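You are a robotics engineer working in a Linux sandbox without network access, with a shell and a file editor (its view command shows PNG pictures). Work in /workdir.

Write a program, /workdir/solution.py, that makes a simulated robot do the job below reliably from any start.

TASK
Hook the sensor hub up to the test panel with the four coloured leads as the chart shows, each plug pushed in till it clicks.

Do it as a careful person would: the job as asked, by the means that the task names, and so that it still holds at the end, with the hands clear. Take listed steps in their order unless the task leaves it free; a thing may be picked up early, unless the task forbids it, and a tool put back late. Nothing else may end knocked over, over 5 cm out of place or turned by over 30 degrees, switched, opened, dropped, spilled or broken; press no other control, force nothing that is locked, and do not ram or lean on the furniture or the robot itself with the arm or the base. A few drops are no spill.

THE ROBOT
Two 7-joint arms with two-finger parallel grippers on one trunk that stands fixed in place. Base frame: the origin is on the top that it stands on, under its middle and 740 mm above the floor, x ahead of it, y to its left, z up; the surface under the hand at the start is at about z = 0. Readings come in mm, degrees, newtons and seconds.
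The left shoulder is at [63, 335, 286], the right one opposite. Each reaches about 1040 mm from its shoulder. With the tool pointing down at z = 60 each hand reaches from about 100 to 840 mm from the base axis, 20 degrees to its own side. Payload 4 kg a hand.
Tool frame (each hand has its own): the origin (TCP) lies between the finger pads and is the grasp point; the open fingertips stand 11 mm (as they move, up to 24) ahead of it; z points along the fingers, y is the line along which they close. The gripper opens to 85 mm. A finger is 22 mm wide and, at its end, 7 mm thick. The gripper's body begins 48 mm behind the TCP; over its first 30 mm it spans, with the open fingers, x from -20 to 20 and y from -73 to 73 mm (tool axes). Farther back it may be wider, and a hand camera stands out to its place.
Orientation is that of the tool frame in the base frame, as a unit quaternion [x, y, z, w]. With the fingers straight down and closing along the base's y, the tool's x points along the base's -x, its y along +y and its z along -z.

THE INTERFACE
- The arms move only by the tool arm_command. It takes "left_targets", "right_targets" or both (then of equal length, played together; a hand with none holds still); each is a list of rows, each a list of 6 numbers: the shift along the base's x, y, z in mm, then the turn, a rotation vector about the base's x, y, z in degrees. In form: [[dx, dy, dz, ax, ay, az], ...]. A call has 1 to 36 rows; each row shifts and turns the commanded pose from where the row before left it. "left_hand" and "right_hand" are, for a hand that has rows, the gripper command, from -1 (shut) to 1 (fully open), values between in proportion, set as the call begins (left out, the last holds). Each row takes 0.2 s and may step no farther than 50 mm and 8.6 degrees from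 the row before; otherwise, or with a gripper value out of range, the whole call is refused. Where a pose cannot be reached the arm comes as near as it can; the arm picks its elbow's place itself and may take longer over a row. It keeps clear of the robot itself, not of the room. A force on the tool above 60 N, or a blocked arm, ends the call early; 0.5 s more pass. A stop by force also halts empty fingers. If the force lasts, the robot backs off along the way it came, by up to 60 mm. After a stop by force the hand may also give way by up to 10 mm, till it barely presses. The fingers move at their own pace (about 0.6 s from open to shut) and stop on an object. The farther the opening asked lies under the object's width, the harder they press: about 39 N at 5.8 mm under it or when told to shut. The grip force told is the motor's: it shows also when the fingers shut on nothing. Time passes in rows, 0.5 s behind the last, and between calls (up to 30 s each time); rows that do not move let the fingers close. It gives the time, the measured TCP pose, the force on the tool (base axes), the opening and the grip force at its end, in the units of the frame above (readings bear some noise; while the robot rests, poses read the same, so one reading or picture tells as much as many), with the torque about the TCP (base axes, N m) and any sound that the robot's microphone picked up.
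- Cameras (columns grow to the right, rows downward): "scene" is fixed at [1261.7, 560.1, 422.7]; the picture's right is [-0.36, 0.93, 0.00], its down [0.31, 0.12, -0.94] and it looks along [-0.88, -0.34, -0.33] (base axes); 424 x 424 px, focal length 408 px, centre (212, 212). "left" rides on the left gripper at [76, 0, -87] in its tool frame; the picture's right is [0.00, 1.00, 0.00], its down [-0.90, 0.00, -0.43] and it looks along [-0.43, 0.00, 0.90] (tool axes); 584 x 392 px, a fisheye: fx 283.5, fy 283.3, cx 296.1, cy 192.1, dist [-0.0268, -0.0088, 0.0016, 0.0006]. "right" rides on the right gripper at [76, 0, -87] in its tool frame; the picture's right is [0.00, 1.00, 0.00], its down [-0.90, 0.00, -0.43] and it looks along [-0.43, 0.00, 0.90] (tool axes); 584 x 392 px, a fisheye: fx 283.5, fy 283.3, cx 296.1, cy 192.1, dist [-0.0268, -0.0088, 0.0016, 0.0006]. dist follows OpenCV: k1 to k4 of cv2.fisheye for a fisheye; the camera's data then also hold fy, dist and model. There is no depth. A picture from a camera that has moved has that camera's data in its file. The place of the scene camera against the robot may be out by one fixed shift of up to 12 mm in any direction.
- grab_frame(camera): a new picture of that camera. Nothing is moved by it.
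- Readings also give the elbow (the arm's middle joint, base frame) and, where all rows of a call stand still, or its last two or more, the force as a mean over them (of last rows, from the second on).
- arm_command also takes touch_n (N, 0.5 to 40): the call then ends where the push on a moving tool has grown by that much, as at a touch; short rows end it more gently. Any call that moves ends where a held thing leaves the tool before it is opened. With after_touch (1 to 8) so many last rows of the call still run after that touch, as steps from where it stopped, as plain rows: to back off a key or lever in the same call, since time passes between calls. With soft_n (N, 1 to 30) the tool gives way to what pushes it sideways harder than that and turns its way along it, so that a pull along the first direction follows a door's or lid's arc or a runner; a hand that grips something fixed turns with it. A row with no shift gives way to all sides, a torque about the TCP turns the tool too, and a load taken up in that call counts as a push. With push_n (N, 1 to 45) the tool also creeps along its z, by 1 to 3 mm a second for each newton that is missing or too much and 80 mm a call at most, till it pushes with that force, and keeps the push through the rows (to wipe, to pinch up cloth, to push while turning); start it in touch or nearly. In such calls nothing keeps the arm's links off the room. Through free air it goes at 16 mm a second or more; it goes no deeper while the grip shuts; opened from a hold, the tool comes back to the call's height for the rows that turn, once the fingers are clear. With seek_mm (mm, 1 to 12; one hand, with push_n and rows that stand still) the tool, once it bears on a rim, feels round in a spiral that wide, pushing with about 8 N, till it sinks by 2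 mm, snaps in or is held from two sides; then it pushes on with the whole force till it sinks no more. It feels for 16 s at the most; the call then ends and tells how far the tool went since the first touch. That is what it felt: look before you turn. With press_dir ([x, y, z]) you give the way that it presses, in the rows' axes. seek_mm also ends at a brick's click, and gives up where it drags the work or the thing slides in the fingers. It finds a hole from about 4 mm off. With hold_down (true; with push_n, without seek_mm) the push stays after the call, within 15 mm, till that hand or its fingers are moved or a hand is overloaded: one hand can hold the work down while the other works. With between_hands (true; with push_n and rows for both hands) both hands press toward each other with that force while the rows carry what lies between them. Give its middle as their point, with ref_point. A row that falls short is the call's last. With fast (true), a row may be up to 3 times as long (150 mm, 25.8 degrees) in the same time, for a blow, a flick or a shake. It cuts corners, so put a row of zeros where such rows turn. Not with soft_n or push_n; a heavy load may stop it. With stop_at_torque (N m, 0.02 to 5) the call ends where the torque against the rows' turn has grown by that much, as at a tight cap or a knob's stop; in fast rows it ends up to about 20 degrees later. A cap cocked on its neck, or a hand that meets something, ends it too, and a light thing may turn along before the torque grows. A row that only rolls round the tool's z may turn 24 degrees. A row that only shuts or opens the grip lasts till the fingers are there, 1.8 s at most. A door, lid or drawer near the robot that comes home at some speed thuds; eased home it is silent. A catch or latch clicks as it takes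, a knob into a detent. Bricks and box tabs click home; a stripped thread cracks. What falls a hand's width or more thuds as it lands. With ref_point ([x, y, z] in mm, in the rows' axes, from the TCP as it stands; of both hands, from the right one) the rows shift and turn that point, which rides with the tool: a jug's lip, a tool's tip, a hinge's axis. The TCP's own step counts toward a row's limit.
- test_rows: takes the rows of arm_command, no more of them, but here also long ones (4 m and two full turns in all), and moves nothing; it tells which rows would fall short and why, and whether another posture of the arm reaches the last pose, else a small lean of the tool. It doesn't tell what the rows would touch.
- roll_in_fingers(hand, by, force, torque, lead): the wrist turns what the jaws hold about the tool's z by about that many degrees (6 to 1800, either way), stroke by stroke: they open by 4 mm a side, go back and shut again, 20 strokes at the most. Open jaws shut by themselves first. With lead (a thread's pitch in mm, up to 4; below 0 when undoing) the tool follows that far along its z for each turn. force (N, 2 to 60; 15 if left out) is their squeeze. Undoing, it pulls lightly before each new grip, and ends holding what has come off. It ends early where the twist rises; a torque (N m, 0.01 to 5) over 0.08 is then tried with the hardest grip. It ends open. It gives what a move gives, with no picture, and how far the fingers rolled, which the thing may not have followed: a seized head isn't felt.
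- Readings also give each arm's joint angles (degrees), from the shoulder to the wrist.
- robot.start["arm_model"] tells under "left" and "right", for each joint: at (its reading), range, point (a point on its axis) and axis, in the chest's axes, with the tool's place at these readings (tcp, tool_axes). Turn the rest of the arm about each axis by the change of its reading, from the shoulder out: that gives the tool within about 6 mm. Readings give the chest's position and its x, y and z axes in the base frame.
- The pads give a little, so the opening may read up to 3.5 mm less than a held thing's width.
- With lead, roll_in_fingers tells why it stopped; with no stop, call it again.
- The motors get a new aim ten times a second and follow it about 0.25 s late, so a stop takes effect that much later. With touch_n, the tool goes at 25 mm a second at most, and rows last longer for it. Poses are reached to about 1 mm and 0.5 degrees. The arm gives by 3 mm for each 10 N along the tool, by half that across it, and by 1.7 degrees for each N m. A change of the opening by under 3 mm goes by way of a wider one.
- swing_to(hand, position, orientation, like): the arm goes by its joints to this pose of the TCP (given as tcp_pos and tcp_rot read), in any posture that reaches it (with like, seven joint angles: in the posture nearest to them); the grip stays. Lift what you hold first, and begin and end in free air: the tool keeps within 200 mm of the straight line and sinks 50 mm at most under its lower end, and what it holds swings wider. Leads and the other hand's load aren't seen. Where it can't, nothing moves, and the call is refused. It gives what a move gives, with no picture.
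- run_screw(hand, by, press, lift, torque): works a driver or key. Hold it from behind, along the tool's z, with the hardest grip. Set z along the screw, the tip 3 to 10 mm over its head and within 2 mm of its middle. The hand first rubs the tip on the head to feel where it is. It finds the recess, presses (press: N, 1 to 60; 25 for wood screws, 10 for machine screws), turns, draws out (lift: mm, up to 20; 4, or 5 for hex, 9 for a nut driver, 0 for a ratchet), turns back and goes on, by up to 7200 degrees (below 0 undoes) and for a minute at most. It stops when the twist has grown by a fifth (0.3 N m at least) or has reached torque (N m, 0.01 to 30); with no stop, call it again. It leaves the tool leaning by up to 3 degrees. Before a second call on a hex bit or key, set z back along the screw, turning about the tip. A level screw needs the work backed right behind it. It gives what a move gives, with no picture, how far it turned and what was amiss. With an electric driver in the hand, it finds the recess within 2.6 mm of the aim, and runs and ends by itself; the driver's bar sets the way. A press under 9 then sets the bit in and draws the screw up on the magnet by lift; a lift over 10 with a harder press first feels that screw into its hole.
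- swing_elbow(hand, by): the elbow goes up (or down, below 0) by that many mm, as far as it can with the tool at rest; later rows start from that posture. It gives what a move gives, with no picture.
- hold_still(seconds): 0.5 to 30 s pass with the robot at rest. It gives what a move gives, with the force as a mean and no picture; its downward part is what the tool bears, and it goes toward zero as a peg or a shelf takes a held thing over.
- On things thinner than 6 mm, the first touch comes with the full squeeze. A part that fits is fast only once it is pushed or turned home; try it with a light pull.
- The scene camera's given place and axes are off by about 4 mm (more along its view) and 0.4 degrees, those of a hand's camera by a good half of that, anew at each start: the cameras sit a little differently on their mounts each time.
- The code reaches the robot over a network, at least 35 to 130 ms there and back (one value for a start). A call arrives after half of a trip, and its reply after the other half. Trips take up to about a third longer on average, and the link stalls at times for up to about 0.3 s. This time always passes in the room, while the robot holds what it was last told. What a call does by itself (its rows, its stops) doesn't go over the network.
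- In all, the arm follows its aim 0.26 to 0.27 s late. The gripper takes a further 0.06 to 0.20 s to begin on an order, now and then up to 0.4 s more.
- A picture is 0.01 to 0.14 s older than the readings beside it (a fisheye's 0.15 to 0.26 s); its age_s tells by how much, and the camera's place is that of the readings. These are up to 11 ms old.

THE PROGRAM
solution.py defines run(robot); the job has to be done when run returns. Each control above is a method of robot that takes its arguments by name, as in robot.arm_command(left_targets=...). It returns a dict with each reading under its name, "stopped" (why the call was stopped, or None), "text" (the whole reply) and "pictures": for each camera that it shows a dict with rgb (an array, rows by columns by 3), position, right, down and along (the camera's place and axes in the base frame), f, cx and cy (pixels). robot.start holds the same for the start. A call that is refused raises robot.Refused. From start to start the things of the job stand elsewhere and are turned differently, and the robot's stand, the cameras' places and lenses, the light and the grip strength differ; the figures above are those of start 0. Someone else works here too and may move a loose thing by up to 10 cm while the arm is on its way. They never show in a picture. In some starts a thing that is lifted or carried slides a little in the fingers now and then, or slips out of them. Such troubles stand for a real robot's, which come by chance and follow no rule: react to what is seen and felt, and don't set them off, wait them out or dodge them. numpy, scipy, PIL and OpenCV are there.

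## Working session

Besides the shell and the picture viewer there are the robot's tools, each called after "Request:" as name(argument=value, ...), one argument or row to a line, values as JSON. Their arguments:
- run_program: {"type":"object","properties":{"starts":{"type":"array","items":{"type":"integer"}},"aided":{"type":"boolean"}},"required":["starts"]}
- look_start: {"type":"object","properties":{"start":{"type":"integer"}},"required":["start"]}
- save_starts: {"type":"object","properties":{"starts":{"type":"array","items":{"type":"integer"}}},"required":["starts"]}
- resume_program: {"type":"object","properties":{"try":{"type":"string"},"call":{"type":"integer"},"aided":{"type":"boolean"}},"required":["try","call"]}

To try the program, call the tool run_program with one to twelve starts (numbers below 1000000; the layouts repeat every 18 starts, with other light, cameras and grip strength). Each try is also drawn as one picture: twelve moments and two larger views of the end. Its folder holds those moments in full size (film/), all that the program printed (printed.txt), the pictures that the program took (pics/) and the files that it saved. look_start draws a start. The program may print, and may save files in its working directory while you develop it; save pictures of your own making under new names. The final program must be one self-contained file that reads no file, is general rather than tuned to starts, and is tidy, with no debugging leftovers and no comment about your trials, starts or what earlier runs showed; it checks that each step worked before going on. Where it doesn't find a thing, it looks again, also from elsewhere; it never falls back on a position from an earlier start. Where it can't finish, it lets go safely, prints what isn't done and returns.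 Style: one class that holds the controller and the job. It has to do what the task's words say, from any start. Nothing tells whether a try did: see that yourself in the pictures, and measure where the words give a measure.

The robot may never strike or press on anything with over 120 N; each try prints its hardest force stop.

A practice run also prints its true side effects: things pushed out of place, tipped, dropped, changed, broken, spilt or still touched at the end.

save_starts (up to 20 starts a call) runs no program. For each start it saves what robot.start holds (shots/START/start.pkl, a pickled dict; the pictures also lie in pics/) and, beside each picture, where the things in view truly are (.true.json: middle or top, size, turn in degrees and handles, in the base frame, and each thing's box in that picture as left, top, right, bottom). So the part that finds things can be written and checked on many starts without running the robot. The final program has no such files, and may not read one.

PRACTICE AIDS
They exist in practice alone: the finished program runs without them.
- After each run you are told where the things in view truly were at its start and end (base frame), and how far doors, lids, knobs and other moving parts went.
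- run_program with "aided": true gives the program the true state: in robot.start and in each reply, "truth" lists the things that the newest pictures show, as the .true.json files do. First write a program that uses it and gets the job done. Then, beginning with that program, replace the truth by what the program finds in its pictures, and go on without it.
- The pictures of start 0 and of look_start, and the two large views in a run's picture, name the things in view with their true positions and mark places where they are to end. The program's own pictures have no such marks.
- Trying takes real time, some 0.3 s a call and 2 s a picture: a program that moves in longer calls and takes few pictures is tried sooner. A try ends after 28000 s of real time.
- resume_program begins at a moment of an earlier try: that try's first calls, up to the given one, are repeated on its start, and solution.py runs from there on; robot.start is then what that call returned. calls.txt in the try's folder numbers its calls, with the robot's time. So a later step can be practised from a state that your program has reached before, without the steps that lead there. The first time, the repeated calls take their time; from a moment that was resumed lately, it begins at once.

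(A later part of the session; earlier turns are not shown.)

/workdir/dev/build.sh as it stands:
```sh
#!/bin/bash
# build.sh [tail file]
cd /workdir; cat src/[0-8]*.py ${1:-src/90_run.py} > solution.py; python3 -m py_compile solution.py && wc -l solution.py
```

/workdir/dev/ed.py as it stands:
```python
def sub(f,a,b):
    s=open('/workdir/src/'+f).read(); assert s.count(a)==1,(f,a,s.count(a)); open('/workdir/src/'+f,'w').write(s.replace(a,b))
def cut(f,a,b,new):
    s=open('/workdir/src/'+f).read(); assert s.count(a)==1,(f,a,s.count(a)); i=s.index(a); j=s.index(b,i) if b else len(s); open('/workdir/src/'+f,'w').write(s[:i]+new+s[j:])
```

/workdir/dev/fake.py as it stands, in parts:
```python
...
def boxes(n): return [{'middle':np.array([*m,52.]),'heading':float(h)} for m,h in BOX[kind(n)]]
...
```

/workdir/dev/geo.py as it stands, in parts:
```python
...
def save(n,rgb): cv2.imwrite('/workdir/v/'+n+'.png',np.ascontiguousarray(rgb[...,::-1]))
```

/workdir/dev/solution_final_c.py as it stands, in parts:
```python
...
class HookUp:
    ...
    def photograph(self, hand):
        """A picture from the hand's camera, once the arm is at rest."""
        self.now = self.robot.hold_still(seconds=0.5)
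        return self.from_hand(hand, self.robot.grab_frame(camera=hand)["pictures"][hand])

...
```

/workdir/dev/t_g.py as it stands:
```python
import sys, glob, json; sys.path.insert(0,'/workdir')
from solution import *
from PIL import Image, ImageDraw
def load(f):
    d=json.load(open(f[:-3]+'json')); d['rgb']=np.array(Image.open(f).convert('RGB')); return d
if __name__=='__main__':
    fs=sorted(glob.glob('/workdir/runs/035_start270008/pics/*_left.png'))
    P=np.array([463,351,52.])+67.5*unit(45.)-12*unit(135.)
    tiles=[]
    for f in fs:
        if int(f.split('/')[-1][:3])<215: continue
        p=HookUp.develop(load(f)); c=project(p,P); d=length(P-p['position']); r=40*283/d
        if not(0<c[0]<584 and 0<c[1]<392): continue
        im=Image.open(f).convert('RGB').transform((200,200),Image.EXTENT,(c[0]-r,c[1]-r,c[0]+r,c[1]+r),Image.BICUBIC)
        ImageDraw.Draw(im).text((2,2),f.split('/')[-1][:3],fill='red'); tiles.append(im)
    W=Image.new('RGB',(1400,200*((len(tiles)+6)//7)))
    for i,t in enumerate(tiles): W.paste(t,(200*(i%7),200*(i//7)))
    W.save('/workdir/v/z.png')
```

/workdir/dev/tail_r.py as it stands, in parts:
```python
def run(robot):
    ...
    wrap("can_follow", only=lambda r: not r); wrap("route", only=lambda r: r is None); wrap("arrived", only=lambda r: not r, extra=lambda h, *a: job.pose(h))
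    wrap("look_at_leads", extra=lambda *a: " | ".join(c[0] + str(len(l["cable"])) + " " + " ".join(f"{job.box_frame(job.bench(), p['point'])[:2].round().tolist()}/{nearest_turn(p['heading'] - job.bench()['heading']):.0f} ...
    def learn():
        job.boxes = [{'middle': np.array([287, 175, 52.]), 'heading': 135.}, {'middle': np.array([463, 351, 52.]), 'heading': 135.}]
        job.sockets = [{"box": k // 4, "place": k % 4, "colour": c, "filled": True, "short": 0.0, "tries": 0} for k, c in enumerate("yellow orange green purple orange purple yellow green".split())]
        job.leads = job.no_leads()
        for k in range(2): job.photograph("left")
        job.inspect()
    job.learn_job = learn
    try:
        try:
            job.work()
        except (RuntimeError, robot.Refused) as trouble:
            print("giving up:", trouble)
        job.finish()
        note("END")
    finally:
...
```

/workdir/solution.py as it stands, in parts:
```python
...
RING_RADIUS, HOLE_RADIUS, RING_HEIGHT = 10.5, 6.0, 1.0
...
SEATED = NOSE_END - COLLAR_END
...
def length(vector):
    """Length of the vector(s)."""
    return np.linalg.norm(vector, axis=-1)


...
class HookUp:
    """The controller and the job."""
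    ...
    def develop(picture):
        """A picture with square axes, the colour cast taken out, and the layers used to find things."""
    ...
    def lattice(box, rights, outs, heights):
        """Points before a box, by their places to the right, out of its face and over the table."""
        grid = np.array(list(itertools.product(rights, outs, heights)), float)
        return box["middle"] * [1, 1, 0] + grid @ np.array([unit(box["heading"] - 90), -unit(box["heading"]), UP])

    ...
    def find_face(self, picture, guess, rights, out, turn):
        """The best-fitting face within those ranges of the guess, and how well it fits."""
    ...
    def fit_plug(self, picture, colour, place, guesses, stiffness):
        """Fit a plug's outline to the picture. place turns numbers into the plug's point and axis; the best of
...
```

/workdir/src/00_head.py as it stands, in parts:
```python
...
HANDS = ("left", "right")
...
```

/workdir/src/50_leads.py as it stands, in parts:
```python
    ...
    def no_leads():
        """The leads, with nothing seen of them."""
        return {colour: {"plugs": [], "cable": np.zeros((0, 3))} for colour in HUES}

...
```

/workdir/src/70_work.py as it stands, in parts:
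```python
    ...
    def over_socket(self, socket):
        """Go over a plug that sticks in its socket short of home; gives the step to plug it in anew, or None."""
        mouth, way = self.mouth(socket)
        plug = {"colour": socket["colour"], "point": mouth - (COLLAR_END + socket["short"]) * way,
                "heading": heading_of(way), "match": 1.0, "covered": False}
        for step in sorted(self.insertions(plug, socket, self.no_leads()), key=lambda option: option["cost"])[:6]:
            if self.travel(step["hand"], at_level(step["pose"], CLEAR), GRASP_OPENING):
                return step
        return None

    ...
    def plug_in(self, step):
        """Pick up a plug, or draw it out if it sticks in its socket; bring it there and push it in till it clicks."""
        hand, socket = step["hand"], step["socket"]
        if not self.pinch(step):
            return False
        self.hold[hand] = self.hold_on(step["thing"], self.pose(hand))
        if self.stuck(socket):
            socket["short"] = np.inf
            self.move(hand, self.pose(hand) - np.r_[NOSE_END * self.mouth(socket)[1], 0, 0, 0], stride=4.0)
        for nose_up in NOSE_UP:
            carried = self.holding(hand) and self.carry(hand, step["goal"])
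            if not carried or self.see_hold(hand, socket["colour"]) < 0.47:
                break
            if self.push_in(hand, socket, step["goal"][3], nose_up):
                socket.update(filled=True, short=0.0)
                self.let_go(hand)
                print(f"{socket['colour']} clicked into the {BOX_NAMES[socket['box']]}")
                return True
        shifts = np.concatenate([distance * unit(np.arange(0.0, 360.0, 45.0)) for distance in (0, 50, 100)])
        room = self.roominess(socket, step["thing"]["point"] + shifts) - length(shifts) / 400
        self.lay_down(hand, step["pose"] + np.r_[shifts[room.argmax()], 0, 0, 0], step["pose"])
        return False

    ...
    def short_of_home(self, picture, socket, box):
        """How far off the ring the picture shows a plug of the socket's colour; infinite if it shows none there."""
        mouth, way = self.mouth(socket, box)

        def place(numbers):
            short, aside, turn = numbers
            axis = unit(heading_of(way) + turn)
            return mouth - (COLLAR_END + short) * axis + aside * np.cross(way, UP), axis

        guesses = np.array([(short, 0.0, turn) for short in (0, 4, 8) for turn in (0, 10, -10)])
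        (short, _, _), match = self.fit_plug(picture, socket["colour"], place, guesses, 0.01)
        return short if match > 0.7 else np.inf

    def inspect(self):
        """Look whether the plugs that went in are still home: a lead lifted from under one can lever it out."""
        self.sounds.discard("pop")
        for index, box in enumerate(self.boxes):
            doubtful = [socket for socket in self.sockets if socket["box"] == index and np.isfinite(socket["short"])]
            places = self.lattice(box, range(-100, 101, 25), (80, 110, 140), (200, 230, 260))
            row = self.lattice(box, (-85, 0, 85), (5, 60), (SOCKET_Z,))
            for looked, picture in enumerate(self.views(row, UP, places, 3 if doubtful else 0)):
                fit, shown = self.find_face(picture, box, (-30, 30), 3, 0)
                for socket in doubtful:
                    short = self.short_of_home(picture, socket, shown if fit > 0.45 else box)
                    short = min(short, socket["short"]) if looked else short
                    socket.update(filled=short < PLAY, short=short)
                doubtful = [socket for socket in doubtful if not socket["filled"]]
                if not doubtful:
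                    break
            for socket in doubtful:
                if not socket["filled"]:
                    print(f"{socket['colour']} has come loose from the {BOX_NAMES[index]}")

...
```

```bash
cd /workdir; cat src/30_boxes.py src/40_chart.py; ls runs | tail -12; for s in 360005 360014; do grep -E "short_of_home|INJECT|over_socket" runs/040_start$s/log.txt | head -24 | cut -c1-150; echo; done
```

```text
    # ---------------------------------------------------------------- the boxes

    def spot_panel(self, pictures):
        """Middle and long direction of the footprint that is blue in all the pictures, or None."""
        step = 4.0
        ground = sheet(np.array([400.0, 0, 0]), unit(0.0), unit(90.0), 1200, 1800, step)
        votes, counts = np.zeros(ground.shape[:2]), np.zeros(ground.shape[:2])
        for picture in pictures:
            blue = self.coloured(picture, PANEL_HUE, 0.19, 0.04).astype(np.uint8)
            blue = cv2.morphologyEx(blue, cv2.MORPH_OPEN, np.ones((3, 3)))
            layer = np.where(picture["grey"] < 0.13, np.nan, 0.0).astype(np.float32)
            for outline in cv2.findContours(blue, cv2.RETR_EXTERNAL, cv2.CHAIN_APPROX_SIMPLE)[0]:
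                cv2.fillConvexPoly(layer, cv2.convexHull(outline), 1.0)
            for z in (8.0, 44.0, 80.0):
                seen = sample(picture, layer, ground + z * UP, np.nan)
                votes += np.nan_to_num(seen)
                counts += np.isfinite(seen)
        evidence = ((votes - 3 * (counts - votes)) / (3 * len(pictures))).astype(np.float32)
        offsets = sheet(np.zeros(3), unit(0.0), unit(90.0), 220, 220, step)
        best = (0.25, None)
        for heading in np.arange(0.0, 180.0, 3.0):
            along, across = abs(offsets @ unit(heading)), abs(offsets @ unit(heading + 90))
            inside = (along < BOX_LENGTH / 2 + 4) & (across < BOX_DEPTH / 2 + 4)
            fit = cv2.filter2D(evidence, -1, (inside / inside.sum()).astype(np.float32))
            if fit.max() > best[0]:
                best = (fit.max(), (ground[np.unravel_index(fit.argmax(), fit.shape)], heading))
        return best[1]

    @staticmethod
    def face_pattern(right, up):
        """How bright a box's face is, by the distance from the middle of the nearest socket."""
        def within(distance):
            return np.clip(0.5 - distance / 1.5, 0, 1)
        radius = np.hypot(right, up)
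        label = within(abs(right) - LABEL_SIZE[0] / 2) * within(abs(up - LABEL_RISE) - LABEL_SIZE[1] / 2)
        sign = within(abs(right) - 4) * within(abs(up - LABEL_RISE) - 5.5)
        ring = within(radius - RING_RADIUS) * within(HOLE_RADIUS - radius)
        return (label - 0.45 * sign + 0.5 * ring).astype(np.float32)

    def face_match(self, picture, box, spread=0.0):
        """How well the picture shows a face at the box's place, for each shift along it of up to spread."""
        step, rise = 1.5, 10.0
        flat = sheet(rise * UP, unit(0.0), -UP, 180, 51, step)
        right = flat[..., 0] - SOCKET_OFFSETS[abs(flat[..., :1] - SOCKET_OFFSETS).argmin(-1)]
        points = sheet(box["middle"] + rise * UP, unit(box["heading"] - 90), -UP, 180 + 2 * spread, 51, step)
        fit = cv2.matchTemplate(sample(picture, picture["grey"], points), self.face_pattern(right, flat[..., 2]),
                                cv2.TM_CCOEFF_NORMED)[0]
        return (np.arange(len(fit)) - (len(fit) - 1) / 2) * step, fit

    @staticmethod
    def shifted(box, right, out, turn):
        """The box, moved along and out of its face and turned."""
        return {"middle": box["middle"] + right * unit(box["heading"] - 90) - out * unit(box["heading"]),
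                "heading": box["heading"] + turn}

    def find_face(self, picture, guess, rights, out, turn):
        """The best-fitting face within those ranges of the guess, and how well it fits."""
        best = (-1.0, guess)
        for right in np.arange(rights[0] + 30, rights[1], 60.0):
            for change in itertools.product(np.arange(-out, out + 1, 3.0), np.arange(-turn, turn + 1, 3.0)):
                box = self.shifted(guess, right, *change)
                shifts, fit = self.face_match(picture, box, 33.0)
                if fit.max() > best[0]:
                    best = (fit.max(), self.shifted(box, shifts[fit.argmax()], 0, 0))
        result = optimize.minimize(lambda x: -self.face_match(picture, self.shifted(best[1], *x))[1][0], np.zeros(3),
                                   method="Nelder-Mead", options={"initial_simplex": np.eye(4, 3, -1), "xatol": 0.03})
        return -result.fun, self.shifted(best[1], *result.x)

    def locate_boxes(self):
        """Find the blue panel from above, then its face and the hub's beside it."""
        scene = self.develop(self.now["pictures"]["scene"])
        pictures = [scene] + [self.from_hand(hand, self.now["pictures"][hand]) for hand in HANDS]
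        footprint = self.spot_panel(pictures)
        for place in ((400, 250), (400, -250), (620, 350), (620, -350), (250, 0)):
            if footprint is None:
                places = np.array([(*place, HIGH + 100.0)])
                pictures += self.views(places * [1, 1, 0], UP, places, 1)
                footprint = self.spot_panel([scene, pictures[-1]])
        if footprint is None:
            raise RuntimeError("the test panel is nowhere to be seen")
        middle, along = footprint
        for heading in sorted((along - 90, along + 90), key=lambda h: (scene["position"] - middle) @ unit(h)):
            guess = {"middle": middle - BOX_DEPTH / 2 * unit(heading) + SOCKET_Z * UP, "heading": heading}
            places = self.lattice(guess, range(-240, 241, 60), (220, 270, 320), (410,))
            for picture in self.views(self.lattice(guess, range(-330, 331, 110), (3,), (65,)), -unit(heading), places):
                fit, panel = self.find_face(picture, guess, (-60, 60), 27, 9)
                hubs = [self.find_face(picture, panel, rights, 36, 9) for rights in ((-350, -170), (170, 350))]
                hub_fit, hub = max(hubs, key=lambda found: found[0])
                if min(fit, hub_fit) > 0.55:
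                    self.boxes = [hub, panel]
                    return
        raise RuntimeError("the sockets are nowhere to be seen")

    def survey_box(self, index, skip):
        """Measure a box from close by; gives the signs on its labels."""
        box = self.boxes[index]
        places = self.lattice(box, range(-100, 101, 25), (130, 155, 180), (150, 180, 210))
        face = self.lattice(box, (-85, 0, 85), (3,), (40, 88))
        for picture in self.views(face, -unit(box["heading"]), places, 3, skip):
            fit, found = self.find_face(picture, box, (-30, 30), 12, 3)
            if fit > 0.8:
                self.boxes[index] = found
                right = unit(found["heading"] - 90)
                label = sheet(found["middle"] + LABEL_RISE * UP, right, -UP, 15, 14, 0.25)
                return [sample(picture, picture["grey"], label + offset * right) for offset in SOCKET_OFFSETS]
        raise RuntimeError("a box's sockets can't be made out")

    # ---------------------------------------------------------------- the chart

    def read_chart(self, picture, labels):
        """Per socket, the colour of the chart's line that ends at the sign on its label; None if unsure."""
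        bench, step = self.bench(), 0.7
        rising = np.sin(np.radians(CHART_LEAN)) * unit(bench["heading"]) + np.cos(np.radians(CHART_LEAN)) * UP
        centre = self.lattice(bench, (0,), (-CHART_MIDDLE,), (120,))[0]
        points = sheet(centre, unit(bench["heading"] - 90), -rising, 900, 440, step)
        grey = sample(picture, picture["grey"], points)
        signs = [(label, scale) for label in labels for scale in np.geomspace(1.6, 3.4, 12)]
        signs = [cv2.resize(label, None, fx=0.25 * scale / step, fy=0.25 * scale / step) for label, scale in signs]
        colours, fits = [], []
        for colour in HUES:
            painted = sample(picture, self.lead_pixels(picture, colour).astype(np.float32), points) > 0.5
            patches, count = ndimage.label(painted)
            lines = []
            for patch in range(1, count + 1):
                pixels = np.argwhere(patches == patch)[:, ::-1]
                if len(pixels) * step ** 2 > 600:
                    middle = pixels.mean(0)
                    _, spread, (along, _) = np.linalg.svd(pixels - middle, full_matrices=False)
                    extent, width = spread * np.sqrt(12 / len(pixels))
                    if extent > 12 * width and len(pixels) > 0.8 * extent * width:
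                        lines.append((len(pixels), middle, along * extent))
            if not lines:
                return None
            _, middle, span = max(lines, key=lambda line: line[0])
            for end in (middle - 0.615 * span, middle + 0.615 * span):
                window = cv2.getRectSubPix(grey, (int(68 / step),) * 2, tuple(end))
                fit = [cv2.matchTemplate(window, sign, cv2.TM_CCOEFF_NORMED).max() for sign in signs]
                fits.append(np.reshape(fit, (len(labels), -1)).max(1))
                colours.append(colour)
        fits = np.array(fits)
        sockets, ends = optimize.linear_sum_assignment(-fits.T)
        chart = [colours[end] for end in ends]
        sure = (fits[ends, sockets] > np.maximum(0.65, fits[ends].max(1) - 0.02)).all()
        return chart if sure and len(set(chart[:4])) == len(set(chart[4:])) == 4 else None

    def learn_job(self):
        """Measure the sockets and read off which lead goes into each."""
        self.locate_boxes()
        for attempt in range(2):
            labels = [label for index in range(2) for label in self.survey_box(index, attempt)]
            bench = self.bench()
            corners = np.r_[self.lattice(bench, (-280, 0, 280), (45 - CHART_MIDDLE,), (45,)),
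                            self.lattice(bench, (-280, 0, 280), (-50 - CHART_MIDDLE,), (210,))]
            places = self.lattice(bench, range(-160, 161, 40), (20, 70, 120, 170), (290, 340, 390))
            for picture in self.views(corners, 0.5 * UP - 0.87 * unit(bench["heading"]), places, 3, attempt):
                chart = self.read_chart(picture, labels)
                if chart:
                    self.sockets = [{"box": k // 4, "place": k % 4, "colour": colour, "filled": False, "short": np.inf,
                                     "tries": 0} for k, colour in enumerate(chart)]
                    print("from the left, the hub takes", *chart[:4], "and the panel", *chart[4:])
                    return
        raise RuntimeError("the chart can't be read")

035_start270015
035_start270016
036_start270008
037_start270008
038_start270008
039_start270008
040_start360000
040_start360005
040_start360007
040_start360012
040_start360014
040_start360017
 268.9 #138 INJECT loosen 1 purple 15.98 15
 276.8 #145 short_of_home -> inf (1,purple) 
 276.8 #145 short_of_home -> -0.45 (1,yellow) 
 280.3 #149 short_of_home -> 20.57 (1,purple) 
 284.5 #153 short_of_home -> inf (1,purple) 
 287.5 #155 over_socket -> {cost:0.15 thing:{colour:purple point:[303.8, 188.2, 52.0] heading:-45.56 match:1.00 covered:False} hand:right pose:[296.8,
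 302.5 #165 short_of_home -> 20.31 (1,purple) 
 302.5 #165 short_of_home -> -0.38 (1,yellow) 
 306.0 #169 short_of_home -> 20.60 (1,purple) 
 310.2 #173 short_of_home -> inf (1,purple) 
 315.9 #175 over_socket -> {cost:2.95 thing:{colour:purple point:[304.0, 188.0, 52.0] heading:-45.56 match:1.00 covered:False} hand:right pose:[297.0,
 334.4 #185 short_of_home -> inf (1,purple) 
 334.4 #185 short_of_home -> -0.38 (1,yellow) 
 338.1 #189 short_of_home -> 20.55 (1,purple) 
 341.8 #193 short_of_home -> inf (1,purple) 
 344.4 #195 over_socket -> {cost:7.65 thing:{colour:purple point:[303.8, 188.1, 52.0] heading:-45.56 match:1.00 covered:False} hand:right pose:[296.8,
 359.9 #205 short_of_home -> 20.04 (1,purple) 
 359.9 #205 short_of_home -> -0.44 (1,yellow) 
 363.4 #209 short_of_home -> 20.68 (1,purple) 
 367.6 #213 short_of_home -> inf (1,purple) 
 373.2 #215 over_socket -> {cost:10.45 thing:{colour:purple point:[304.1, 187.8, 52.0] heading:-45.56 match:1.00 covered:False} hand:right pose:[297.1
 392.1 #225 short_of_home -> 20.10 (1,purple) 
 392.1 #225 short_of_home -> -0.36 (1,yellow) 
 395.6 #229 short_of_home -> 20.77 (1,purple) 

 191.3 #101 INJECT loosen 1 yellow 12.67 11
 203.1 #108 short_of_home -> -0.14 (0,orange) 
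 207.4 #112 short_of_home -> 25.12 (1,yellow) 
 210.7 #116 short_of_home -> 25.65 (1,yellow) 
 214.8 #120 short_of_home -> 24.98 (1,yellow) 
 217.2 #122 over_socket -> {cost:0.15 thing:{colour:yellow point:[478.0, -368.4, 52.0] heading:45.84 match:1.00 covered:False} hand:right pose:[471.0,
 233.9 #132 short_of_home -> -0.19 (0,orange) 
 238.3 #136 short_of_home -> 25.43 (1,yellow) 
 241.5 #140 short_of_home -> 25.19 (1,yellow) 
 245.6 #144 short_of_home -> 25.24 (1,yellow) 
 252.5 #146 over_socket -> {cost:2.95 thing:{colour:yellow point:[477.8, -368.6, 52.0] heading:45.84 match:1.00 covered:False} hand:right pose:[470.9,
 272.0 #156 short_of_home -> -0.16 (0,orange) 
 276.3 #160 short_of_home -> 25.23 (1,yellow) 
 279.6 #164 short_of_home -> 25.51 (1,yellow) 
 283.6 #168 short_of_home -> 24.74 (1,yellow) 
 286.3 #170 over_socket -> {cost:7.65 thing:{colour:yellow point:[478.1, -368.2, 52.0] heading:45.84 match:1.00 covered:False} hand:right pose:[471.2,
 303.1 #180 short_of_home -> -0.17 (0,orange) 
 307.4 #184 short_of_home -> 25.31 (1,yellow) 
 310.7 #188 short_of_home -> 25.05 (1,yellow) 
 314.8 #192 short_of_home -> 25.44 (1,yellow) 
 321.9 #194 over_socket -> {cost:10.45 thing:{colour:yellow point:[477.9, -368.5, 52.0] heading:45.84 match:1.00 covered:False} hand:right pose:[470.9
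 341.6 #204 short_of_home -> -0.19 (0,orange) 
 346.0 #208 short_of_home -> 25.06 (1,yellow) 
 349.2 #212 short_of_home -> 25.45 (1,yellow) 
```

```bash
cd /workdir; cat > dev/t_fit_stats.py <<'E'
import re,glob,numpy as np
rows=[]
for f in sorted(glob.glob('runs/0[34][0-9]_*/log.txt')):
    if not re.search(r'runs/0(3[6-9]|40)',f): continue
    for l in open(f):
        m=re.search(r'fit (\w+) \[0\.0, 0\.0, 0\.0\] \(\[(.*?)\],([\d.]+)\)',l)
        if m: rows.append([*map(float,m.group(2).split(',')),float(m.group(3))])
r=np.array(rows); print(len(r))
good=r[(r[:,3]>0.7)]
for lo,hi in ((-99,-3),(-3,2.5),(2.5,10.5),(10.5,99)):
    g=good[(good[:,0]>=lo)&(good[:,0]<hi)]
    if len(g): print(lo,hi,len(g),'short',g[:,0].min(),g[:,0].max(),'aside',g[:,1].min(),g[:,1].max(),'turn',g[:,2].min(),g[:,2].max(),'match',g[:,3].min(),np.percentile(g[:,3],5),g[:,3].max())
E
python3 dev/t_fit_stats.py; grep -nE "INJECT" runs/040_start360014/log.txt runs/040_start360005/log.txt | cut -c1-150; sed -n 98,108p runs/040_start360014/calls.txt | cut -c1-160;  sed -n 136,146p runs/040_start360005/calls.txt | cut -c1-160; grep -m3 -E "PIC .* (learn_job|survey_box)" runs/040_start360014/log.txt | cut -c1-100
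```

```text
0
runs/040_start360014/log.txt:33: 191.3 #101 INJECT loosen 1 yellow 12.67 11
runs/040_start360005/log.txt:44: 268.9 #138 INJECT loosen 1 purple 15.98 15
98 188.8 s arm_command
99 189.6 s arm_command
100 190.4 s arm_command
101 191.3 s arm_command
102 192.7 s arm_command
103 194.2 s arm_command
104 196.2 s arm_command
105 196.5 s test_rows
106 201.9 s arm_command
107 203.1 s hold_still
108 203.2 s grab_frame
136 267.2 s arm_command
137 268.0 s arm_command
138 268.9 s arm_command
139 270.3 s arm_command
140 272.4 s arm_command
141 274.0 s arm_command
142 274.3 s test_rows
143 275.7 s arm_command
144 276.8 s hold_still
145 276.8 s grab_frame
146 277.5 s test_rows
  28.1 #13 PIC 1 survey_box left [336.7, -195.4, 123.4, 45.1, 34.8, -0.2]
  44.7 #20 PIC 2 survey_box right [497.1, -353.7, 122.2, 44.8, 34.8, -0.2]
  49.4 #24 PIC 3 learn_job right [497.6, -197.4, 313.9, 45.0, 35.0, 0.2]Traceback (most recent call last):
  File "/workdir/dev/t_fit_stats.py", line 9, in <module>
    good=r[(r[:,3]>0.7)]
            ~^^^^^
IndexError: too many indices for array: array is 1-dimensional, but 2 were indexed
```

```bash
cd /workdir; grep -m4 "fit" runs/040_start360014/log.txt | cut -c1-150; sed -i 's/m=re.search.*/m=re.search(r"fit (\\w+) \\[0(?:\\.0)?, 0(?:\\.0)?, 0(?:\\.0)?\\] \\(\\[(.*?)\\],([\\d.]+)\\)",l)/' dev/t_fit_stats.py; python3 dev/t_fit_stats.py
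```

```text
0Traceback (most recent call last):
  File "/workdir/dev/t_fit_stats.py", line 9, in <module>
    good=r[(r[:,3]>0.7)]
            ~^^^^^
IndexError: too many indices for array: array is 1-dimensional, but 2 were indexed
```

```bash
cd /workdir; cat dev/t_gap2.py; ls -la runs/040_start360014 | head -20; nproc
```

```text
import sys, glob, json, pickle; sys.path.insert(0,'/workdir'); sys.path.insert(0,'/workdir/dev')
from solution import *
from t_g import load
from multiprocessing import Pool
def measure(p, boxes, sockets):
    h = HookUp.__new__(HookUp); h.boxes = list(boxes)
    index = min(range(2), key=lambda i: length(boxes[i]['middle'] - p['position']))
    fit, face = h.find_face(p, boxes[index], (-30, 30), 3, 0)
    return [h.short_of_home(p, s, face) for s in sockets if s['box'] == index and s['filled']]
def one(f):
    R = []
    for e in pickle.load(open(f, 'rb')):
        if e['tag'] == 'inspect':
            p = dict(e['picture']); p['cx'] += .5; p['cy'] += .5
            R += [(f[14:29], r) for r in measure(HookUp.develop(p), e['boxes'], e['sockets'])]
    return R
def clean(d):
    from fake import boxes
    n = int(d.split('start')[-1]); R = []
    S = [{"box": k // 4, "place": k % 4, "colour": c, "filled": True} for k, c in enumerate("yellow orange green purple orange purple yellow green".split())]
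    fs = sorted(glob.glob(d + '/pics/*.png'), key=lambda f: int(f.split('/')[-1].split('_')[0]))
    for f in fs[-2:]: R += measure(HookUp.develop(load(f)), boxes(n), S)
    return d[14:], np.array(R)
if __name__ == '__main__':
    np.set_printoptions(suppress=True, precision=1, linewidth=200)
    P = Pool(4)
    A = sum(P.map(one, sorted(glob.glob('/workdir/runs/02[367]*/log.pkl'))), [])
    R = np.array([r for _, r in A]); print(len(R), np.percentile(R[np.isfinite(R)], [0, 1, 5, 50, 95, 99, 100]), [(n, round(r, 1)) for n, r in A if r > 1.4])
    for r in P.map(clean, sorted(glob.glob('/workdir/runs/028*') + glob.glob('/workdir/runs/035*'))): print(*r)
total 221664
drwxr-xr-x   4 agent agent      4096 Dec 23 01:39 .
drwxr-xr-x 173 agent agent      4096 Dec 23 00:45 ..
-rw-r--r--   1 agent agent     48524 Jan  1  1970 calls.txt
drwxr-xr-x   2 agent agent      4096 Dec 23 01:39 film
-rw-r--r--   1 agent agent   1081323 Jan  1  1970 film.png
-rw-r--r--   1 agent agent 225642687 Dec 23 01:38 log.pkl
-rw-r--r--   1 agent agent     69409 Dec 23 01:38 log.txt
drwxr-xr-x   2 agent agent     24576 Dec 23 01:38 pics
-rw-r--r--   1 agent agent      3240 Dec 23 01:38 printed.txt
-rw-r--r--   1 agent agent     84447 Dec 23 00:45 solution.py
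2
```

```bash
cd /workdir/dev; cp ../solution.py solution_before_fix.py; python3 - <<'E'
from ed import *
sub('70_work.py','''        """Go over a plug that sticks in its socket short of home; gives the step to plug it in anew, or None."""
        mouth, way = self.mouth(socket)
''','''        """Go over a plug that sticks in its socket short of home; gives the step to plug it in anew, or None."""
        socket["tries"] += 1
        if socket["tries"] > 3:
            socket["short"] = np.inf
            return None
        mouth, way = self.mouth(socket)
''')
sub('70_work.py','socket.update(filled=True, short=0.0)','socket.update(filled=True, short=0.0, tries=0)')
sub('70_work.py','''        """How far off the ring the picture shows a plug of the socket's colour; infinite if it shows none there."""''',
'''        """How far off the ring the picture shows a plug of the socket's colour; infinite if none has its nose in."""''')
sub('70_work.py','''        (short, _, _), match = self.fit_plug(picture, socket["colour"], place, guesses, 0.01)
        return short if match > 0.7 else np.inf
''','''        (short, aside, _), match = self.fit_plug(picture, socket["colour"], place, guesses, 0.01)
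        return short if match > 0.7 and abs(short) < SEATED and abs(aside) < HOLE_RADIUS else np.inf
''')
sub('70_work.py','''            places = self.lattice(box, range(-100, 101, 25), (80, 110, 140), (200, 230, 260))
''','''            were_home = [socket for socket in doubtful if socket["filled"]]
            places = self.lattice(box, range(-100, 101, 25), (80, 110, 140), (200, 230, 260))
''')
sub('70_work.py','''            for socket in doubtful:
                if not socket["filled"]:
''','''            for socket in were_home:
                if not socket["filled"]:
''')
E
./build.sh; cat > t_gap3.py <<'E'
import sys, glob, pickle; sys.path.insert(0,'/workdir'); sys.path.insert(0,'/workdir/dev')
from solution import *
from multiprocessing import Pool
def one(f):
    R = []
    for e in [e for e in pickle.load(open(f, 'rb')) if e['tag'] == 'inspect'][:14]:
        p = dict(e['picture']); p['cx'] += .5; p['cy'] += .5; p = HookUp.develop(p)
        h = HookUp.__new__(HookUp); h.boxes = boxes = list(e['boxes'])
        index = min(range(2), key=lambda i: length(boxes[i]['middle'] - p['position']))
        fit, face = h.find_face(p, boxes[index], (-30, 30), 3, 0)
        fp = h.fit_plug; last = []
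        def g(*a):
            r = fp(*a); last[:] = [*r[0], r[1]]; return r
        h.fit_plug = g
        for s in e['sockets']:
            if s['box'] == index and np.isfinite(s['short']):
                r = h.short_of_home(p, s, face if fit > .45 else boxes[index]); R.append([*last, r, fit])
    return R
if __name__ == '__main__':
    np.set_printoptions(suppress=True, precision=2, linewidth=200)
    R = np.array(sum(Pool(2).map(one, sorted(glob.glob('/workdir/runs/040*/log.pkl') + glob.glob('/workdir/runs/039*/log.pkl'))), []))
    print(len(R))
    g = R[np.isfinite(R[:,4])]; print('accepted', len(g), '\n', g.min(0), '\n', g.max(0)); print(g[g[:,0] > 1.5])
    g = R[~np.isfinite(R[:,4]) & (R[:,3] > .6)]; print('rejected with a match\n', g)
E
time python3 t_gap3.py
```

```text
1408 solution.py
174
accepted 125 
 [-1.33 -2.57 -3.7   0.84 -1.33  0.72] 
 [4.48 2.12 2.16 0.95 4.48 0.86]
[[ 4.26  1.56 -2.89  0.93  4.26  0.75]
 [ 4.2   1.57 -2.56  0.93  4.2   0.73]
 [ 4.48  1.19 -3.7   0.94  4.48  0.76]]
rejected with a match
 [[ 16.62 -28.38   8.72   0.61    inf   0.89]
 [ 23.97  22.39 -29.22   0.68    inf   0.81]
 [ 14.41  -3.94  -0.43   0.71    inf   0.75]
 [ 14.08  -7.75  -0.73   0.7     inf   0.72]
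 [ 14.5    1.33  -0.32   0.71    inf   0.76]
 [ 14.36  -3.25  -0.54   0.71    inf   0.76]
 [ 14.55  -7.88  -0.85   0.7     inf   0.73]
 [ 20.16  -2.25  13.28   0.7     inf   0.82]
 [ 19.56   3.78  11.47   0.7     inf   0.82]
 [ 20.31  -2.6   13.32   0.71    inf   0.81]
 [ 20.6   -7.83  14.9    0.7     inf   0.81]
 [ 19.6    4.27  11.19   0.7     inf   0.83]
 [ 19.78  -1.46  13.01   0.7     inf   0.82]
 [ 19.72   9.51   9.63   0.69    inf   0.84]
 [ 20.04  -2.58  13.4    0.7     inf   0.81]
 [ 20.68  -8.    15.05   0.7     inf   0.81]
 [ 19.44   3.64  11.43   0.69    inf   0.83]
 [ 20.1   -2.26  13.3    0.7     inf   0.82]
 [ 20.77  -8.    15.02   0.7     inf   0.81]
 [ 24.17  21.36 -30.43   0.68    inf   0.84]
 [ 26.34  16.35  -0.11   0.71    inf   0.84]
 [ 25.32   8.61  -1.78   0.67    inf   0.86]
 [ 24.98  22.56  -2.05   0.7     inf   0.83]
 [ 26.5   16.73  -0.19   0.72    inf   0.84]
 [ 25.18   8.33  -1.69   0.67    inf   0.86]
 [ 24.9   22.4   -1.68   0.69    inf   0.84]
 [ 26.37  16.63  -0.48   0.71    inf   0.84]
 [ 25.84  30.24 -22.91   0.68    inf   0.83]
 [ 16.76   3.21   1.79   0.7     inf   0.82]
 [ 17.1   -1.23   1.72   0.69    inf   0.82]
 [ 16.75   7.9    2.36   0.7     inf   0.82]
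 [ 17.25   3.     1.92   0.7     inf   0.82]
 [ 17.41  -1.19   2.05   0.69    inf   0.82]
 [ 16.74   8.18   2.35   0.7     inf   0.83]
 [ 16.87  -1.36   1.77   0.7     inf   0.82]
 [ 25.12  26.27 -22.69   0.73    inf   0.86]
 [ 25.65  16.89 -22.73   0.72    inf   0.87]
 [ 24.98  31.09 -22.63   0.74    inf   0.85]
 [ 25.43  26.08 -22.54   0.73    inf   0.85]
 [ 25.19  16.04 -22.63   0.72    inf   0.88]
 [ 25.24  31.71 -22.72   0.75    inf   0.85]
 [ 25.23  25.86 -22.59   0.73    inf   0.85]
 [ 25.51  16.82 -22.57   0.72    inf   0.87]
 [ 24.74  31.07 -22.49   0.74    inf   0.86]
 [ 25.31  26.04 -22.46   0.73    inf   0.85]
 [ 24.11  23.84 -30.38   0.64    inf   0.76]
 [ 20.38   1.44   6.59   0.69    inf   0.8 ]
 [ 19.69   6.26   6.16   0.7     inf   0.79]]
real	0m40.652s
user	1m17.006s
sys	0m1.604s
```

```bash
cd /workdir/dev; cat > t_gap4.py <<'E'
import sys, glob; sys.path.insert(0,'/workdir'); sys.path.insert(0,'/workdir/dev')
from solution import *
from t_g import load
from multiprocessing import Pool
def clean(d):
    from fake import boxes
    n = int(d.split('start')[-1]); R = []
    S = [{"box": k // 4, "place": k % 4, "colour": c, "filled": True} for k, c in enumerate("yellow orange green purple orange purple yellow green".split())]
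    fs = sorted(glob.glob(d + '/pics/*.png'), key=lambda f: int(f.split('/')[-1].split('_')[0]))
    for f in fs[-2:]:
        p = HookUp.develop(load(f)); h = HookUp.__new__(HookUp); h.boxes = B = list(boxes(n))
        index = min(range(2), key=lambda i: length(B[i]['middle'] - p['position']))
        fit, face = h.find_face(p, B[index], (-30, 30), 3, 0)
        fp = h.fit_plug
        def g(*a):
            r = fp(*a); R.append([*r[0], r[1], fit]); return r
        h.fit_plug = g
        for s in S:
            if s['box'] == index: h.short_of_home(p, s, face)
    return R
if __name__ == '__main__':
    np.set_printoptions(suppress=True, precision=2, linewidth=200)
    R = np.array(sum(Pool(2).map(clean, sorted(glob.glob('/workdir/runs/028*') + glob.glob('/workdir/runs/035*'))), []))
    print(len(R), R.min(0), R.max(0)); print(R[np.argsort(R[:,3])[:10]])
E
time python3 t_gap4.py; python3 - <<'E'
import pickle
for n in ('360014','360005'):
    L=pickle.load(open(f'/workdir/runs/040_start{n}/log.pkl','rb'))
    e=[e for e in L if e['tag']=='inspect'][0]
    print(n,e['call'],e['boxes']); print([(s['colour'],s['filled']) for s in e['sockets']])
E
```

```text
192 [-1.72 -4.61 -3.51  0.    0.46] [4.3  4.42 3.29 0.95 0.83]
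[[ 0.    0.    0.    0.    0.72]
 [ 0.    0.    0.    0.    0.67]
 [-0.76  1.02  1.09  0.8   0.63]
 [-0.22  0.44  0.92  0.82  0.8 ]
 [ 0.41  0.75 -2.06  0.84  0.65]
 [-0.6  -0.91 -0.63  0.84  0.75]
 [ 1.86 -2.92  0.6   0.84  0.64]
 [ 3.35 -4.61  3.29  0.86  0.47]
 [-0.05  2.42 -1.76  0.87  0.72]
 [-0.79 -0.1  -1.21  0.87  0.63]]
360014 108 [{'middle': array([ 314.21247977, -146.20238412,   52.        ]), 'heading': np.float64(45.40475587497186)}, {'middle': array([ 490.72294377, -322.99174875,   52.        ]), 'heading': np.float64(45.835672056996515)}]
[('yellow', False), ('orange', True), ('green', False), ('purple', False), ('orange', False), ('purple', False), ('yellow', True), ('green', False)]
360005 145 [{'middle': array([490.68198158, 322.89752716,  52.        ]), 'heading': np.float64(-45.41880473087191)}, {'middle': array([313.66744675, 145.94203878,  52.        ]), 'heading': np.float64(-45.55909492791532)}]
[('yellow', False), ('orange', False), ('green', False), ('purple', False), ('orange', False), ('purple', True), ('yellow', True), ('green', False)]
real	0m35.841s
user	1m7.690s
sys	0m0.997s
```

```bash
cd /workdir/dev; python3 - <<'E'
from ed import *
sub('70_work.py','match > 0.7 and abs(short)','match > 0.76 and abs(short)')
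E
./build.sh; cat > t_gap5.py <<'E'
from t_gap4 import *
if __name__ == '__main__':
    np.set_printoptions(suppress=True, precision=2, linewidth=200)
    D = sorted(glob.glob('/workdir/runs/028*') + glob.glob('/workdir/runs/035*'))
    for d, R in zip(D, Pool(2).map(clean, D)):
        R = np.array(R)
        if R[:,3].min() < .81 or R[:,0].max() > 2 or R[:,4].min() < .6: print(d, sorted(glob.glob(d + '/pics/*.png'), key=lambda f: int(f.split('/')[-1].split('_')[0]))[-3:], '\n', R)
E
python3 t_gap5.py
python3 - <<'E'
s=open('tail_r.py').read()
a=s.index("    def learn():"); b=s.index("    job.learn_job = learn")
s=s[:a]+'''    def learn():
        job.boxes = [{'middle': np.array([314.2, -146.2, 52.]), 'heading': 45.4}, {'middle': np.array([490.7, -323.0, 52.]), 'heading': 45.8}]
        job.sockets = [{"box": k // 4, "place": k % 4, "colour": c, "filled": k in (1, 6), "short": 0.0 if k in (1, 6) else np.inf, "tries": 0} for k, c in enumerate("yellow orange green purple orange purple yellow green".split())]
        job.leads = job.no_leads()
        for k in range(2):
            for h in HANDS: job.photograph(h)
        job.inspect()
'''+s[b:]
open('tail_r2.py','w').write(s)
E
./build.sh dev/tail_r2.py
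```

```text
1408 solution.py
/workdir/runs/028_start180000 ['/workdir/runs/028_start180000/pics/332_right.png', '/workdir/runs/028_start180000/pics/345_right.png', '/workdir/runs/028_start180000/pics/349_right.png'] 
 [[ 0.69 -2.08  1.41  0.93  0.73]
 [-0.58 -1.21  0.04  0.93  0.73]
 [ 0.18  0.97 -1.38  0.94  0.73]
 [ 0.43  2.58 -1.86  0.93  0.73]
 [ 3.86 -2.57  0.89  0.93  0.69]
 [ 0.26 -0.64  0.48  0.88  0.69]
 [ 1.31  1.28 -3.29  0.92  0.69]
 [ 0.49  2.02 -1.53  0.89  0.69]]
/workdir/runs/028_start180004 ['/workdir/runs/028_start180004/pics/1133_left.png', '/workdir/runs/028_start180004/pics/1137_left.png', '/workdir/runs/028_start180004/pics/1144_right.png'] 
 [[ 0.    0.    0.    0.    0.67]
 [-0.68  0.95  1.74  0.9   0.67]
 [-0.76  2.26 -0.77  0.89  0.67]
 [-1.72  3.46 -1.7   0.87  0.67]
 [ 0.67 -2.78  0.93  0.89  0.72]
 [ 1.43 -0.69  1.32  0.88  0.72]
 [ 0.    0.    0.    0.    0.72]
 [-0.05  2.42 -1.76  0.87  0.72]]
/workdir/runs/028_start180013 ['/workdir/runs/028_start180013/pics/345_right.png', '/workdir/runs/028_start180013/pics/368_right.png', '/workdir/runs/028_start180013/pics/372_right.png'] 
 [[-1.07 -2.59  0.87  0.91  0.53]
 [-0.39 -1.27  0.65  0.9   0.53]
 [ 0.77  0.86  0.32  0.91  0.53]
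 [ 1.01  2.86 -0.78  0.94  0.53]
 [ 0.02 -2.82 -0.43  0.87  0.57]
 [-0.65 -1.05  0.41  0.95  0.57]
 [-0.49  1.11 -1.18  0.93  0.57]
 [ 0.84  2.46 -2.09  0.93  0.57]]
/workdir/runs/028_start180017 ['/workdir/runs/028_start180017/pics/352_left.png', '/workdir/runs/028_start180017/pics/369_left.png', '/workdir/runs/028_start180017/pics/373_left.png'] 
 [[-1.03 -1.1  -0.64  0.9   0.6 ]
 [-0.24 -0.09 -0.04  0.91  0.6 ]
 [-0.4   0.72 -1.36  0.91  0.6 ]
 [-0.42  1.83 -1.47  0.91  0.6 ]
 [-0.42 -1.18 -0.03  0.91  0.57]
 [-0.26 -0.57  0.22  0.92  0.57]
 [-0.24  0.76 -1.9   0.91  0.57]
 [ 0.57  1.51 -1.11  0.9   0.57]]
/workdir/runs/035_start270004 ['/workdir/runs/035_start270004/pics/606_left.png', '/workdir/runs/035_start270004/pics/625_left.png', '/workdir/runs/035_start270004/pics/629_left.png'] 
 [[ 0.73 -3.32 -0.16  0.94  0.5 ]
 [ 0.86 -0.97  0.3   0.94  0.5 ]
 [ 1.47  1.39  0.2   0.94  0.5 ]
 [ 1.31  4.42 -2.06  0.93  0.5 ]
 [ 3.35 -4.61  3.29  0.86  0.47]
 [ 2.67 -1.44 -0.45  0.87  0.47]
 [ 1.96  1.33 -0.21  0.91  0.47]
 [ 0.05  3.37 -1.57  0.9   0.47]]
/workdir/runs/035_start270008 ['/workdir/runs/035_start270008/pics/436_left.png', '/workdir/runs/035_start270008/pics/448_left.png', '/workdir/runs/035_start270008/pics/453_left.png'] 
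 [[-0.87 -0.7   0.92  0.94  0.78]
 [-0.7   0.24 -1.22  0.93  0.78]
 [-0.38  0.75 -0.55  0.94  0.78]
 [-0.09  1.79 -0.85  0.93  0.78]
 [-0.6  -0.91 -0.63  0.84  0.75]
 [-0.37 -0.22 -2.1   0.94  0.75]
 [-0.69  0.65 -3.51  0.94  0.75]
 [ 4.3   1.42 -3.04  0.93  0.75]]
/workdir/runs/035_start270009 ['/workdir/runs/035_start270009/pics/400_right.png', '/workdir/runs/035_start270009/pics/418_right.png', '/workdir/runs/035_start270009/pics/422_right.png'] 
 [[-0.51  1.55  0.96  0.91  0.63]
 [-0.76  1.02  1.09  0.8   0.63]
 [-0.74 -0.29 -0.83  0.89  0.63]
 [-0.79 -0.1  -1.21  0.87  0.63]
 [-0.8   1.28  0.01  0.89  0.64]
 [ 0.07  0.46  2.73  0.88  0.64]
 [-0.93  0.41 -0.73  0.89  0.64]
 [-0.75 -0.59 -1.36  0.87  0.64]]
/workdir/runs/035_start270011 ['/workdir/runs/035_start270011/pics/369_left.png', '/workdir/runs/035_start270011/pics/385_left.png', '/workdir/runs/035_start270011/pics/389_left.png'] 
 [[-0.13 -2.11  1.39  0.93  0.6 ]
 [-0.12 -0.32  0.51  0.94  0.6 ]
 [ 0.42  0.87 -0.36  0.93  0.6 ]
 [ 0.95  2.49 -0.36  0.92  0.6 ]
 [ 2.37 -1.68 -0.07  0.93  0.57]
 [ 1.22 -0.37 -1.33  0.91  0.57]
 [ 0.53  1.31 -3.11  0.91  0.57]
 [-0.37  2.23 -2.74  0.9   0.57]]
/workdir/runs/035_start270013 ['/workdir/runs/035_start270013/pics/363_right.png', '/workdir/runs/035_start270013/pics/377_right.png', '/workdir/runs/035_start270013/pics/381_right.png'] 
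 [[-0.25 -2.14  0.97  0.93  0.67]
 [ 0.5  -0.64  0.75  0.92  0.67]
 [ 1.57  1.66  0.18  0.93  0.67]
 [ 2.44  4.07 -1.14  0.94  0.67]
 [ 1.2  -3.56  0.94  0.88  0.6 ]
 [-0.11 -1.47  0.01  0.94  0.6 ]
 [ 0.7   1.18 -0.93  0.94  0.6 ]
 [ 1.42  3.34 -2.28  0.93  0.6 ]]
/workdir/runs/035_start270016 ['/workdir/runs/035_start270016/pics/483_right.png', '/workdir/runs/035_start270016/pics/496_right.png', '/workdir/runs/035_start270016/pics/500_right.png'] 
 [[ 0.98 -3.79  0.11  0.94  0.47]
 [ 0.68 -1.58  0.7   0.94  0.47]
 [ 0.89  1.34 -0.2   0.94  0.47]
 [ 1.3   4.14 -1.19  0.93  0.47]
 [ 1.59 -4.38  0.65  0.94  0.46]
 [ 1.46 -2.13 -0.59  0.95  0.46]
 [ 1.95  0.93 -0.7   0.94  0.46]
 [ 1.26  3.02 -2.39  0.93  0.46]]
1481 solution.py
```

```bash
cd /workdir; ls runs/028_start180000; cat runs/028_start180000/printed.txt | cut -c1-300 | head -30; python3 - <<'E'
from PIL import Image
a=Image.open('runs/028_start180000/pics/349_right.png').convert('RGB')
a.crop((120,20,470,220)).resize((1400,800),Image.LANCZOS).save('dev/chk_180000.png')
E
```

```text
calls.txt
film
film.png
pics
printed.txt
solution.py
from the left, the hub takes yellow orange green purple and the panel orange purple yellow green
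orange clicked into the panel
yellow clicked into the panel
purple clicked into the hub
orange clicked into the hub
purple clicked into the panel
green clicked into the panel
green clicked into the hub
yellow clicked into the hub
done: all four leads are plugged in at both ends
```

View /workdir/dev/chk_180000.png

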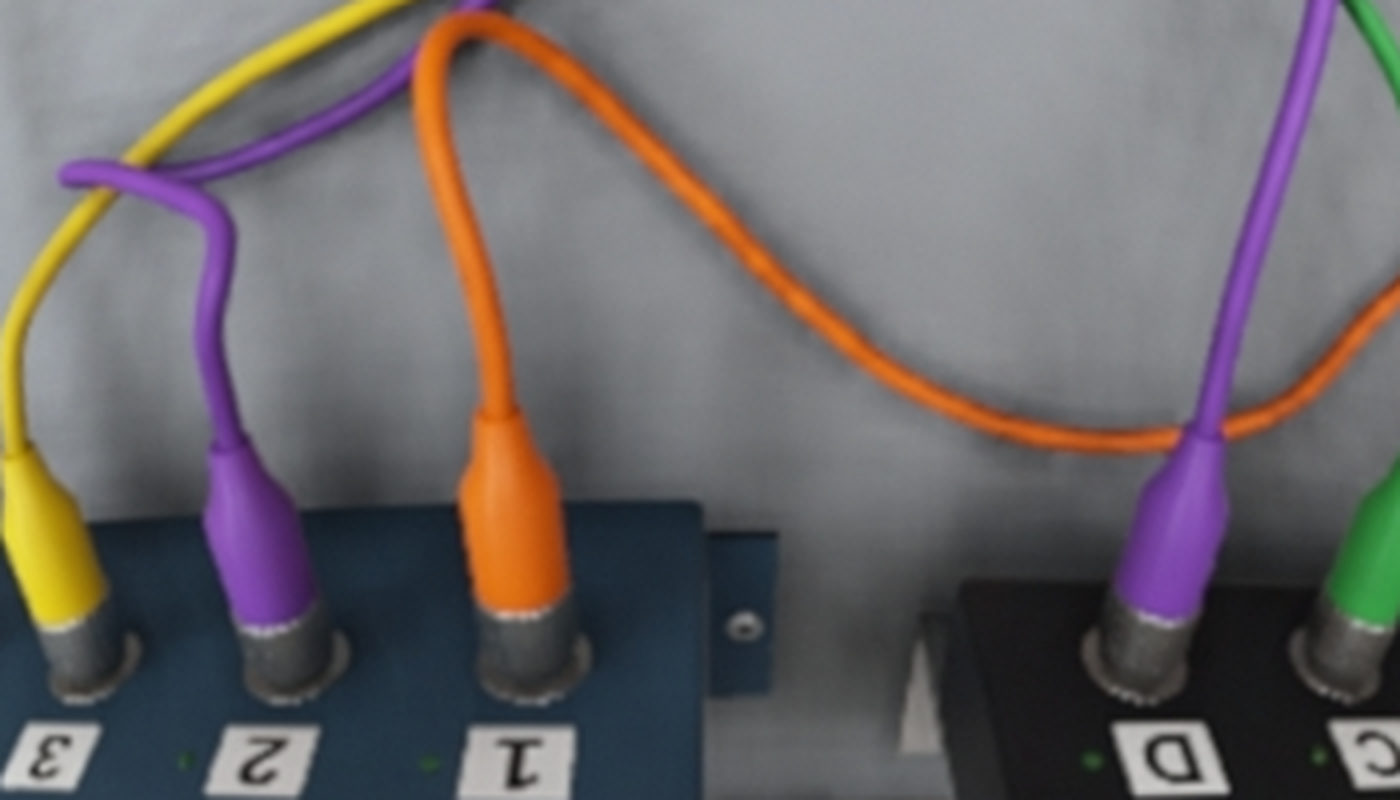

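```bash
cd /workdir; ls runs/028_start180000/film; python3 - <<'E'
from PIL import Image
a=Image.open('runs/028_start180000/film.png'); print(a.size)
w,h=a.size
a.crop((0,int(h*0.5),w,h)).save('dev/chk_180000b.png')
E
```

```text
00_0s.png
01_27s.png
02_48s.png
03_81s.png
04_113s.png
05_150s.png
06_195s.png
07_262s.png
08_351s.png
09_449s.png
10_527s.png
11_661s.png
(1280, 1000)
```

View /workdir/dev/chk_180000b.png

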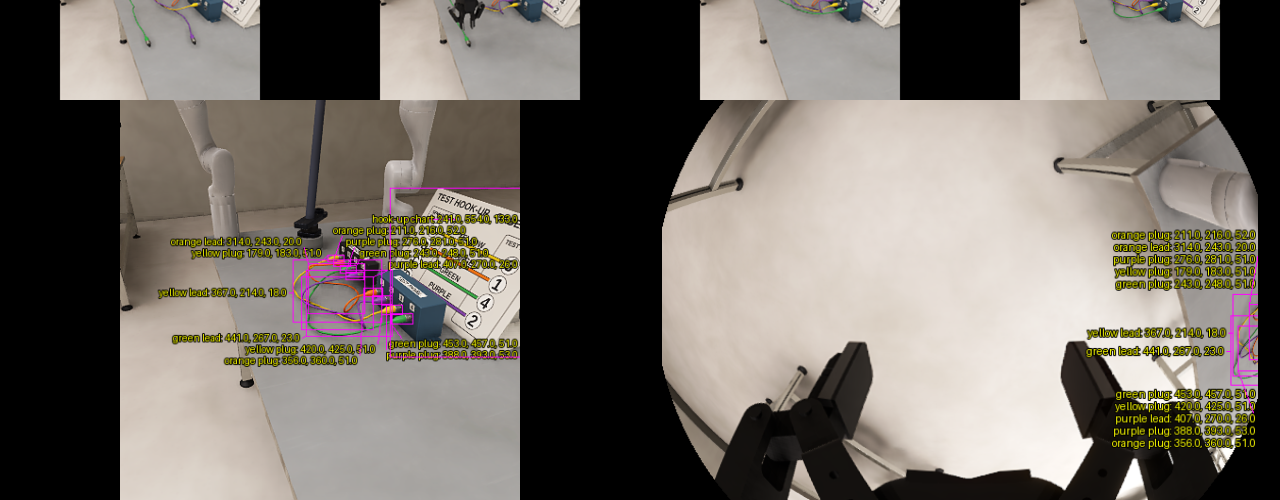

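Request:
resume_program(
  try="040_start360014",
  call=104,
)

```text
start 360014: the program ran to its end; ended at 779 s after 284 calls; force stops 0; side effects: none; picture: runs/041_start360014/film.png
truly, at the start (base frame, mm): green lead middle [201.0, -329.0, 5.0]; green plug middle [53.0, -100.0, 8.0], turned 33.0 degrees; green plug middle [347.0, -558.0, 8.0], turned -144.0 degrees; yellow lead middle [205.0, -297.0, 6.0]; yellow plug middle [438.0, -445.0, 8.0], turned 45.0 degrees; purple lead middle [378.0, -287.0, 3.0]; purple plug middle [174.0, -104.0, 8.0], turned 101.0 degrees; purple plug middle [581.0, -471.0, 8.0], turned 66.0 degrees; orange lead middle [415.0, -378.0, 3.0]; orange plug middle [216.0, -181.0, 8.0], turned 49.0 degrees; orange plug middle [615.0, -574.0, 8.0], turned 55.0 degrees; hook-up chart middle [624.0, -160.0, 133.0], turned -53.0 degrees
truly, at the end (base frame, mm): green lead middle [324.0, -325.0, 25.0]; green plug middle [319.0, -173.0, 51.0], turned -4.0 degrees; green plug middle [528.0, -382.0, 52.0], turned -111.0 degrees; yellow lead middle [285.0, -311.0, 21.0]; yellow plug middle [254.0, -109.0, 50.0], turned -37.0 degrees; yellow plug middle [496.0, -349.0, 52.0], turned -102.0 degrees; purple lead middle [368.0, -304.0, 21.0]; purple plug middle [351.0, -206.0, 52.0], turned 82.0 degrees; purple plug middle [464.0, -317.0, 53.0], turned -46.0 degrees; orange lead middle [342.0, -321.0, 28.0]; orange plug middle [287.0, -140.0, 51.0], turned 36.0 degrees; orange plug middle [431.0, -285.0, 51.0], turned -50.0 degrees
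yellow has come loose from the panel
yellow clicked into the panel
purple clicked into the hub
green clicked into the panel
purple clicked into the panel
green clicked into the hub
orange clicked into the panel
yellow clicked into the hub
done: all four leads are plugged in at both ends
```

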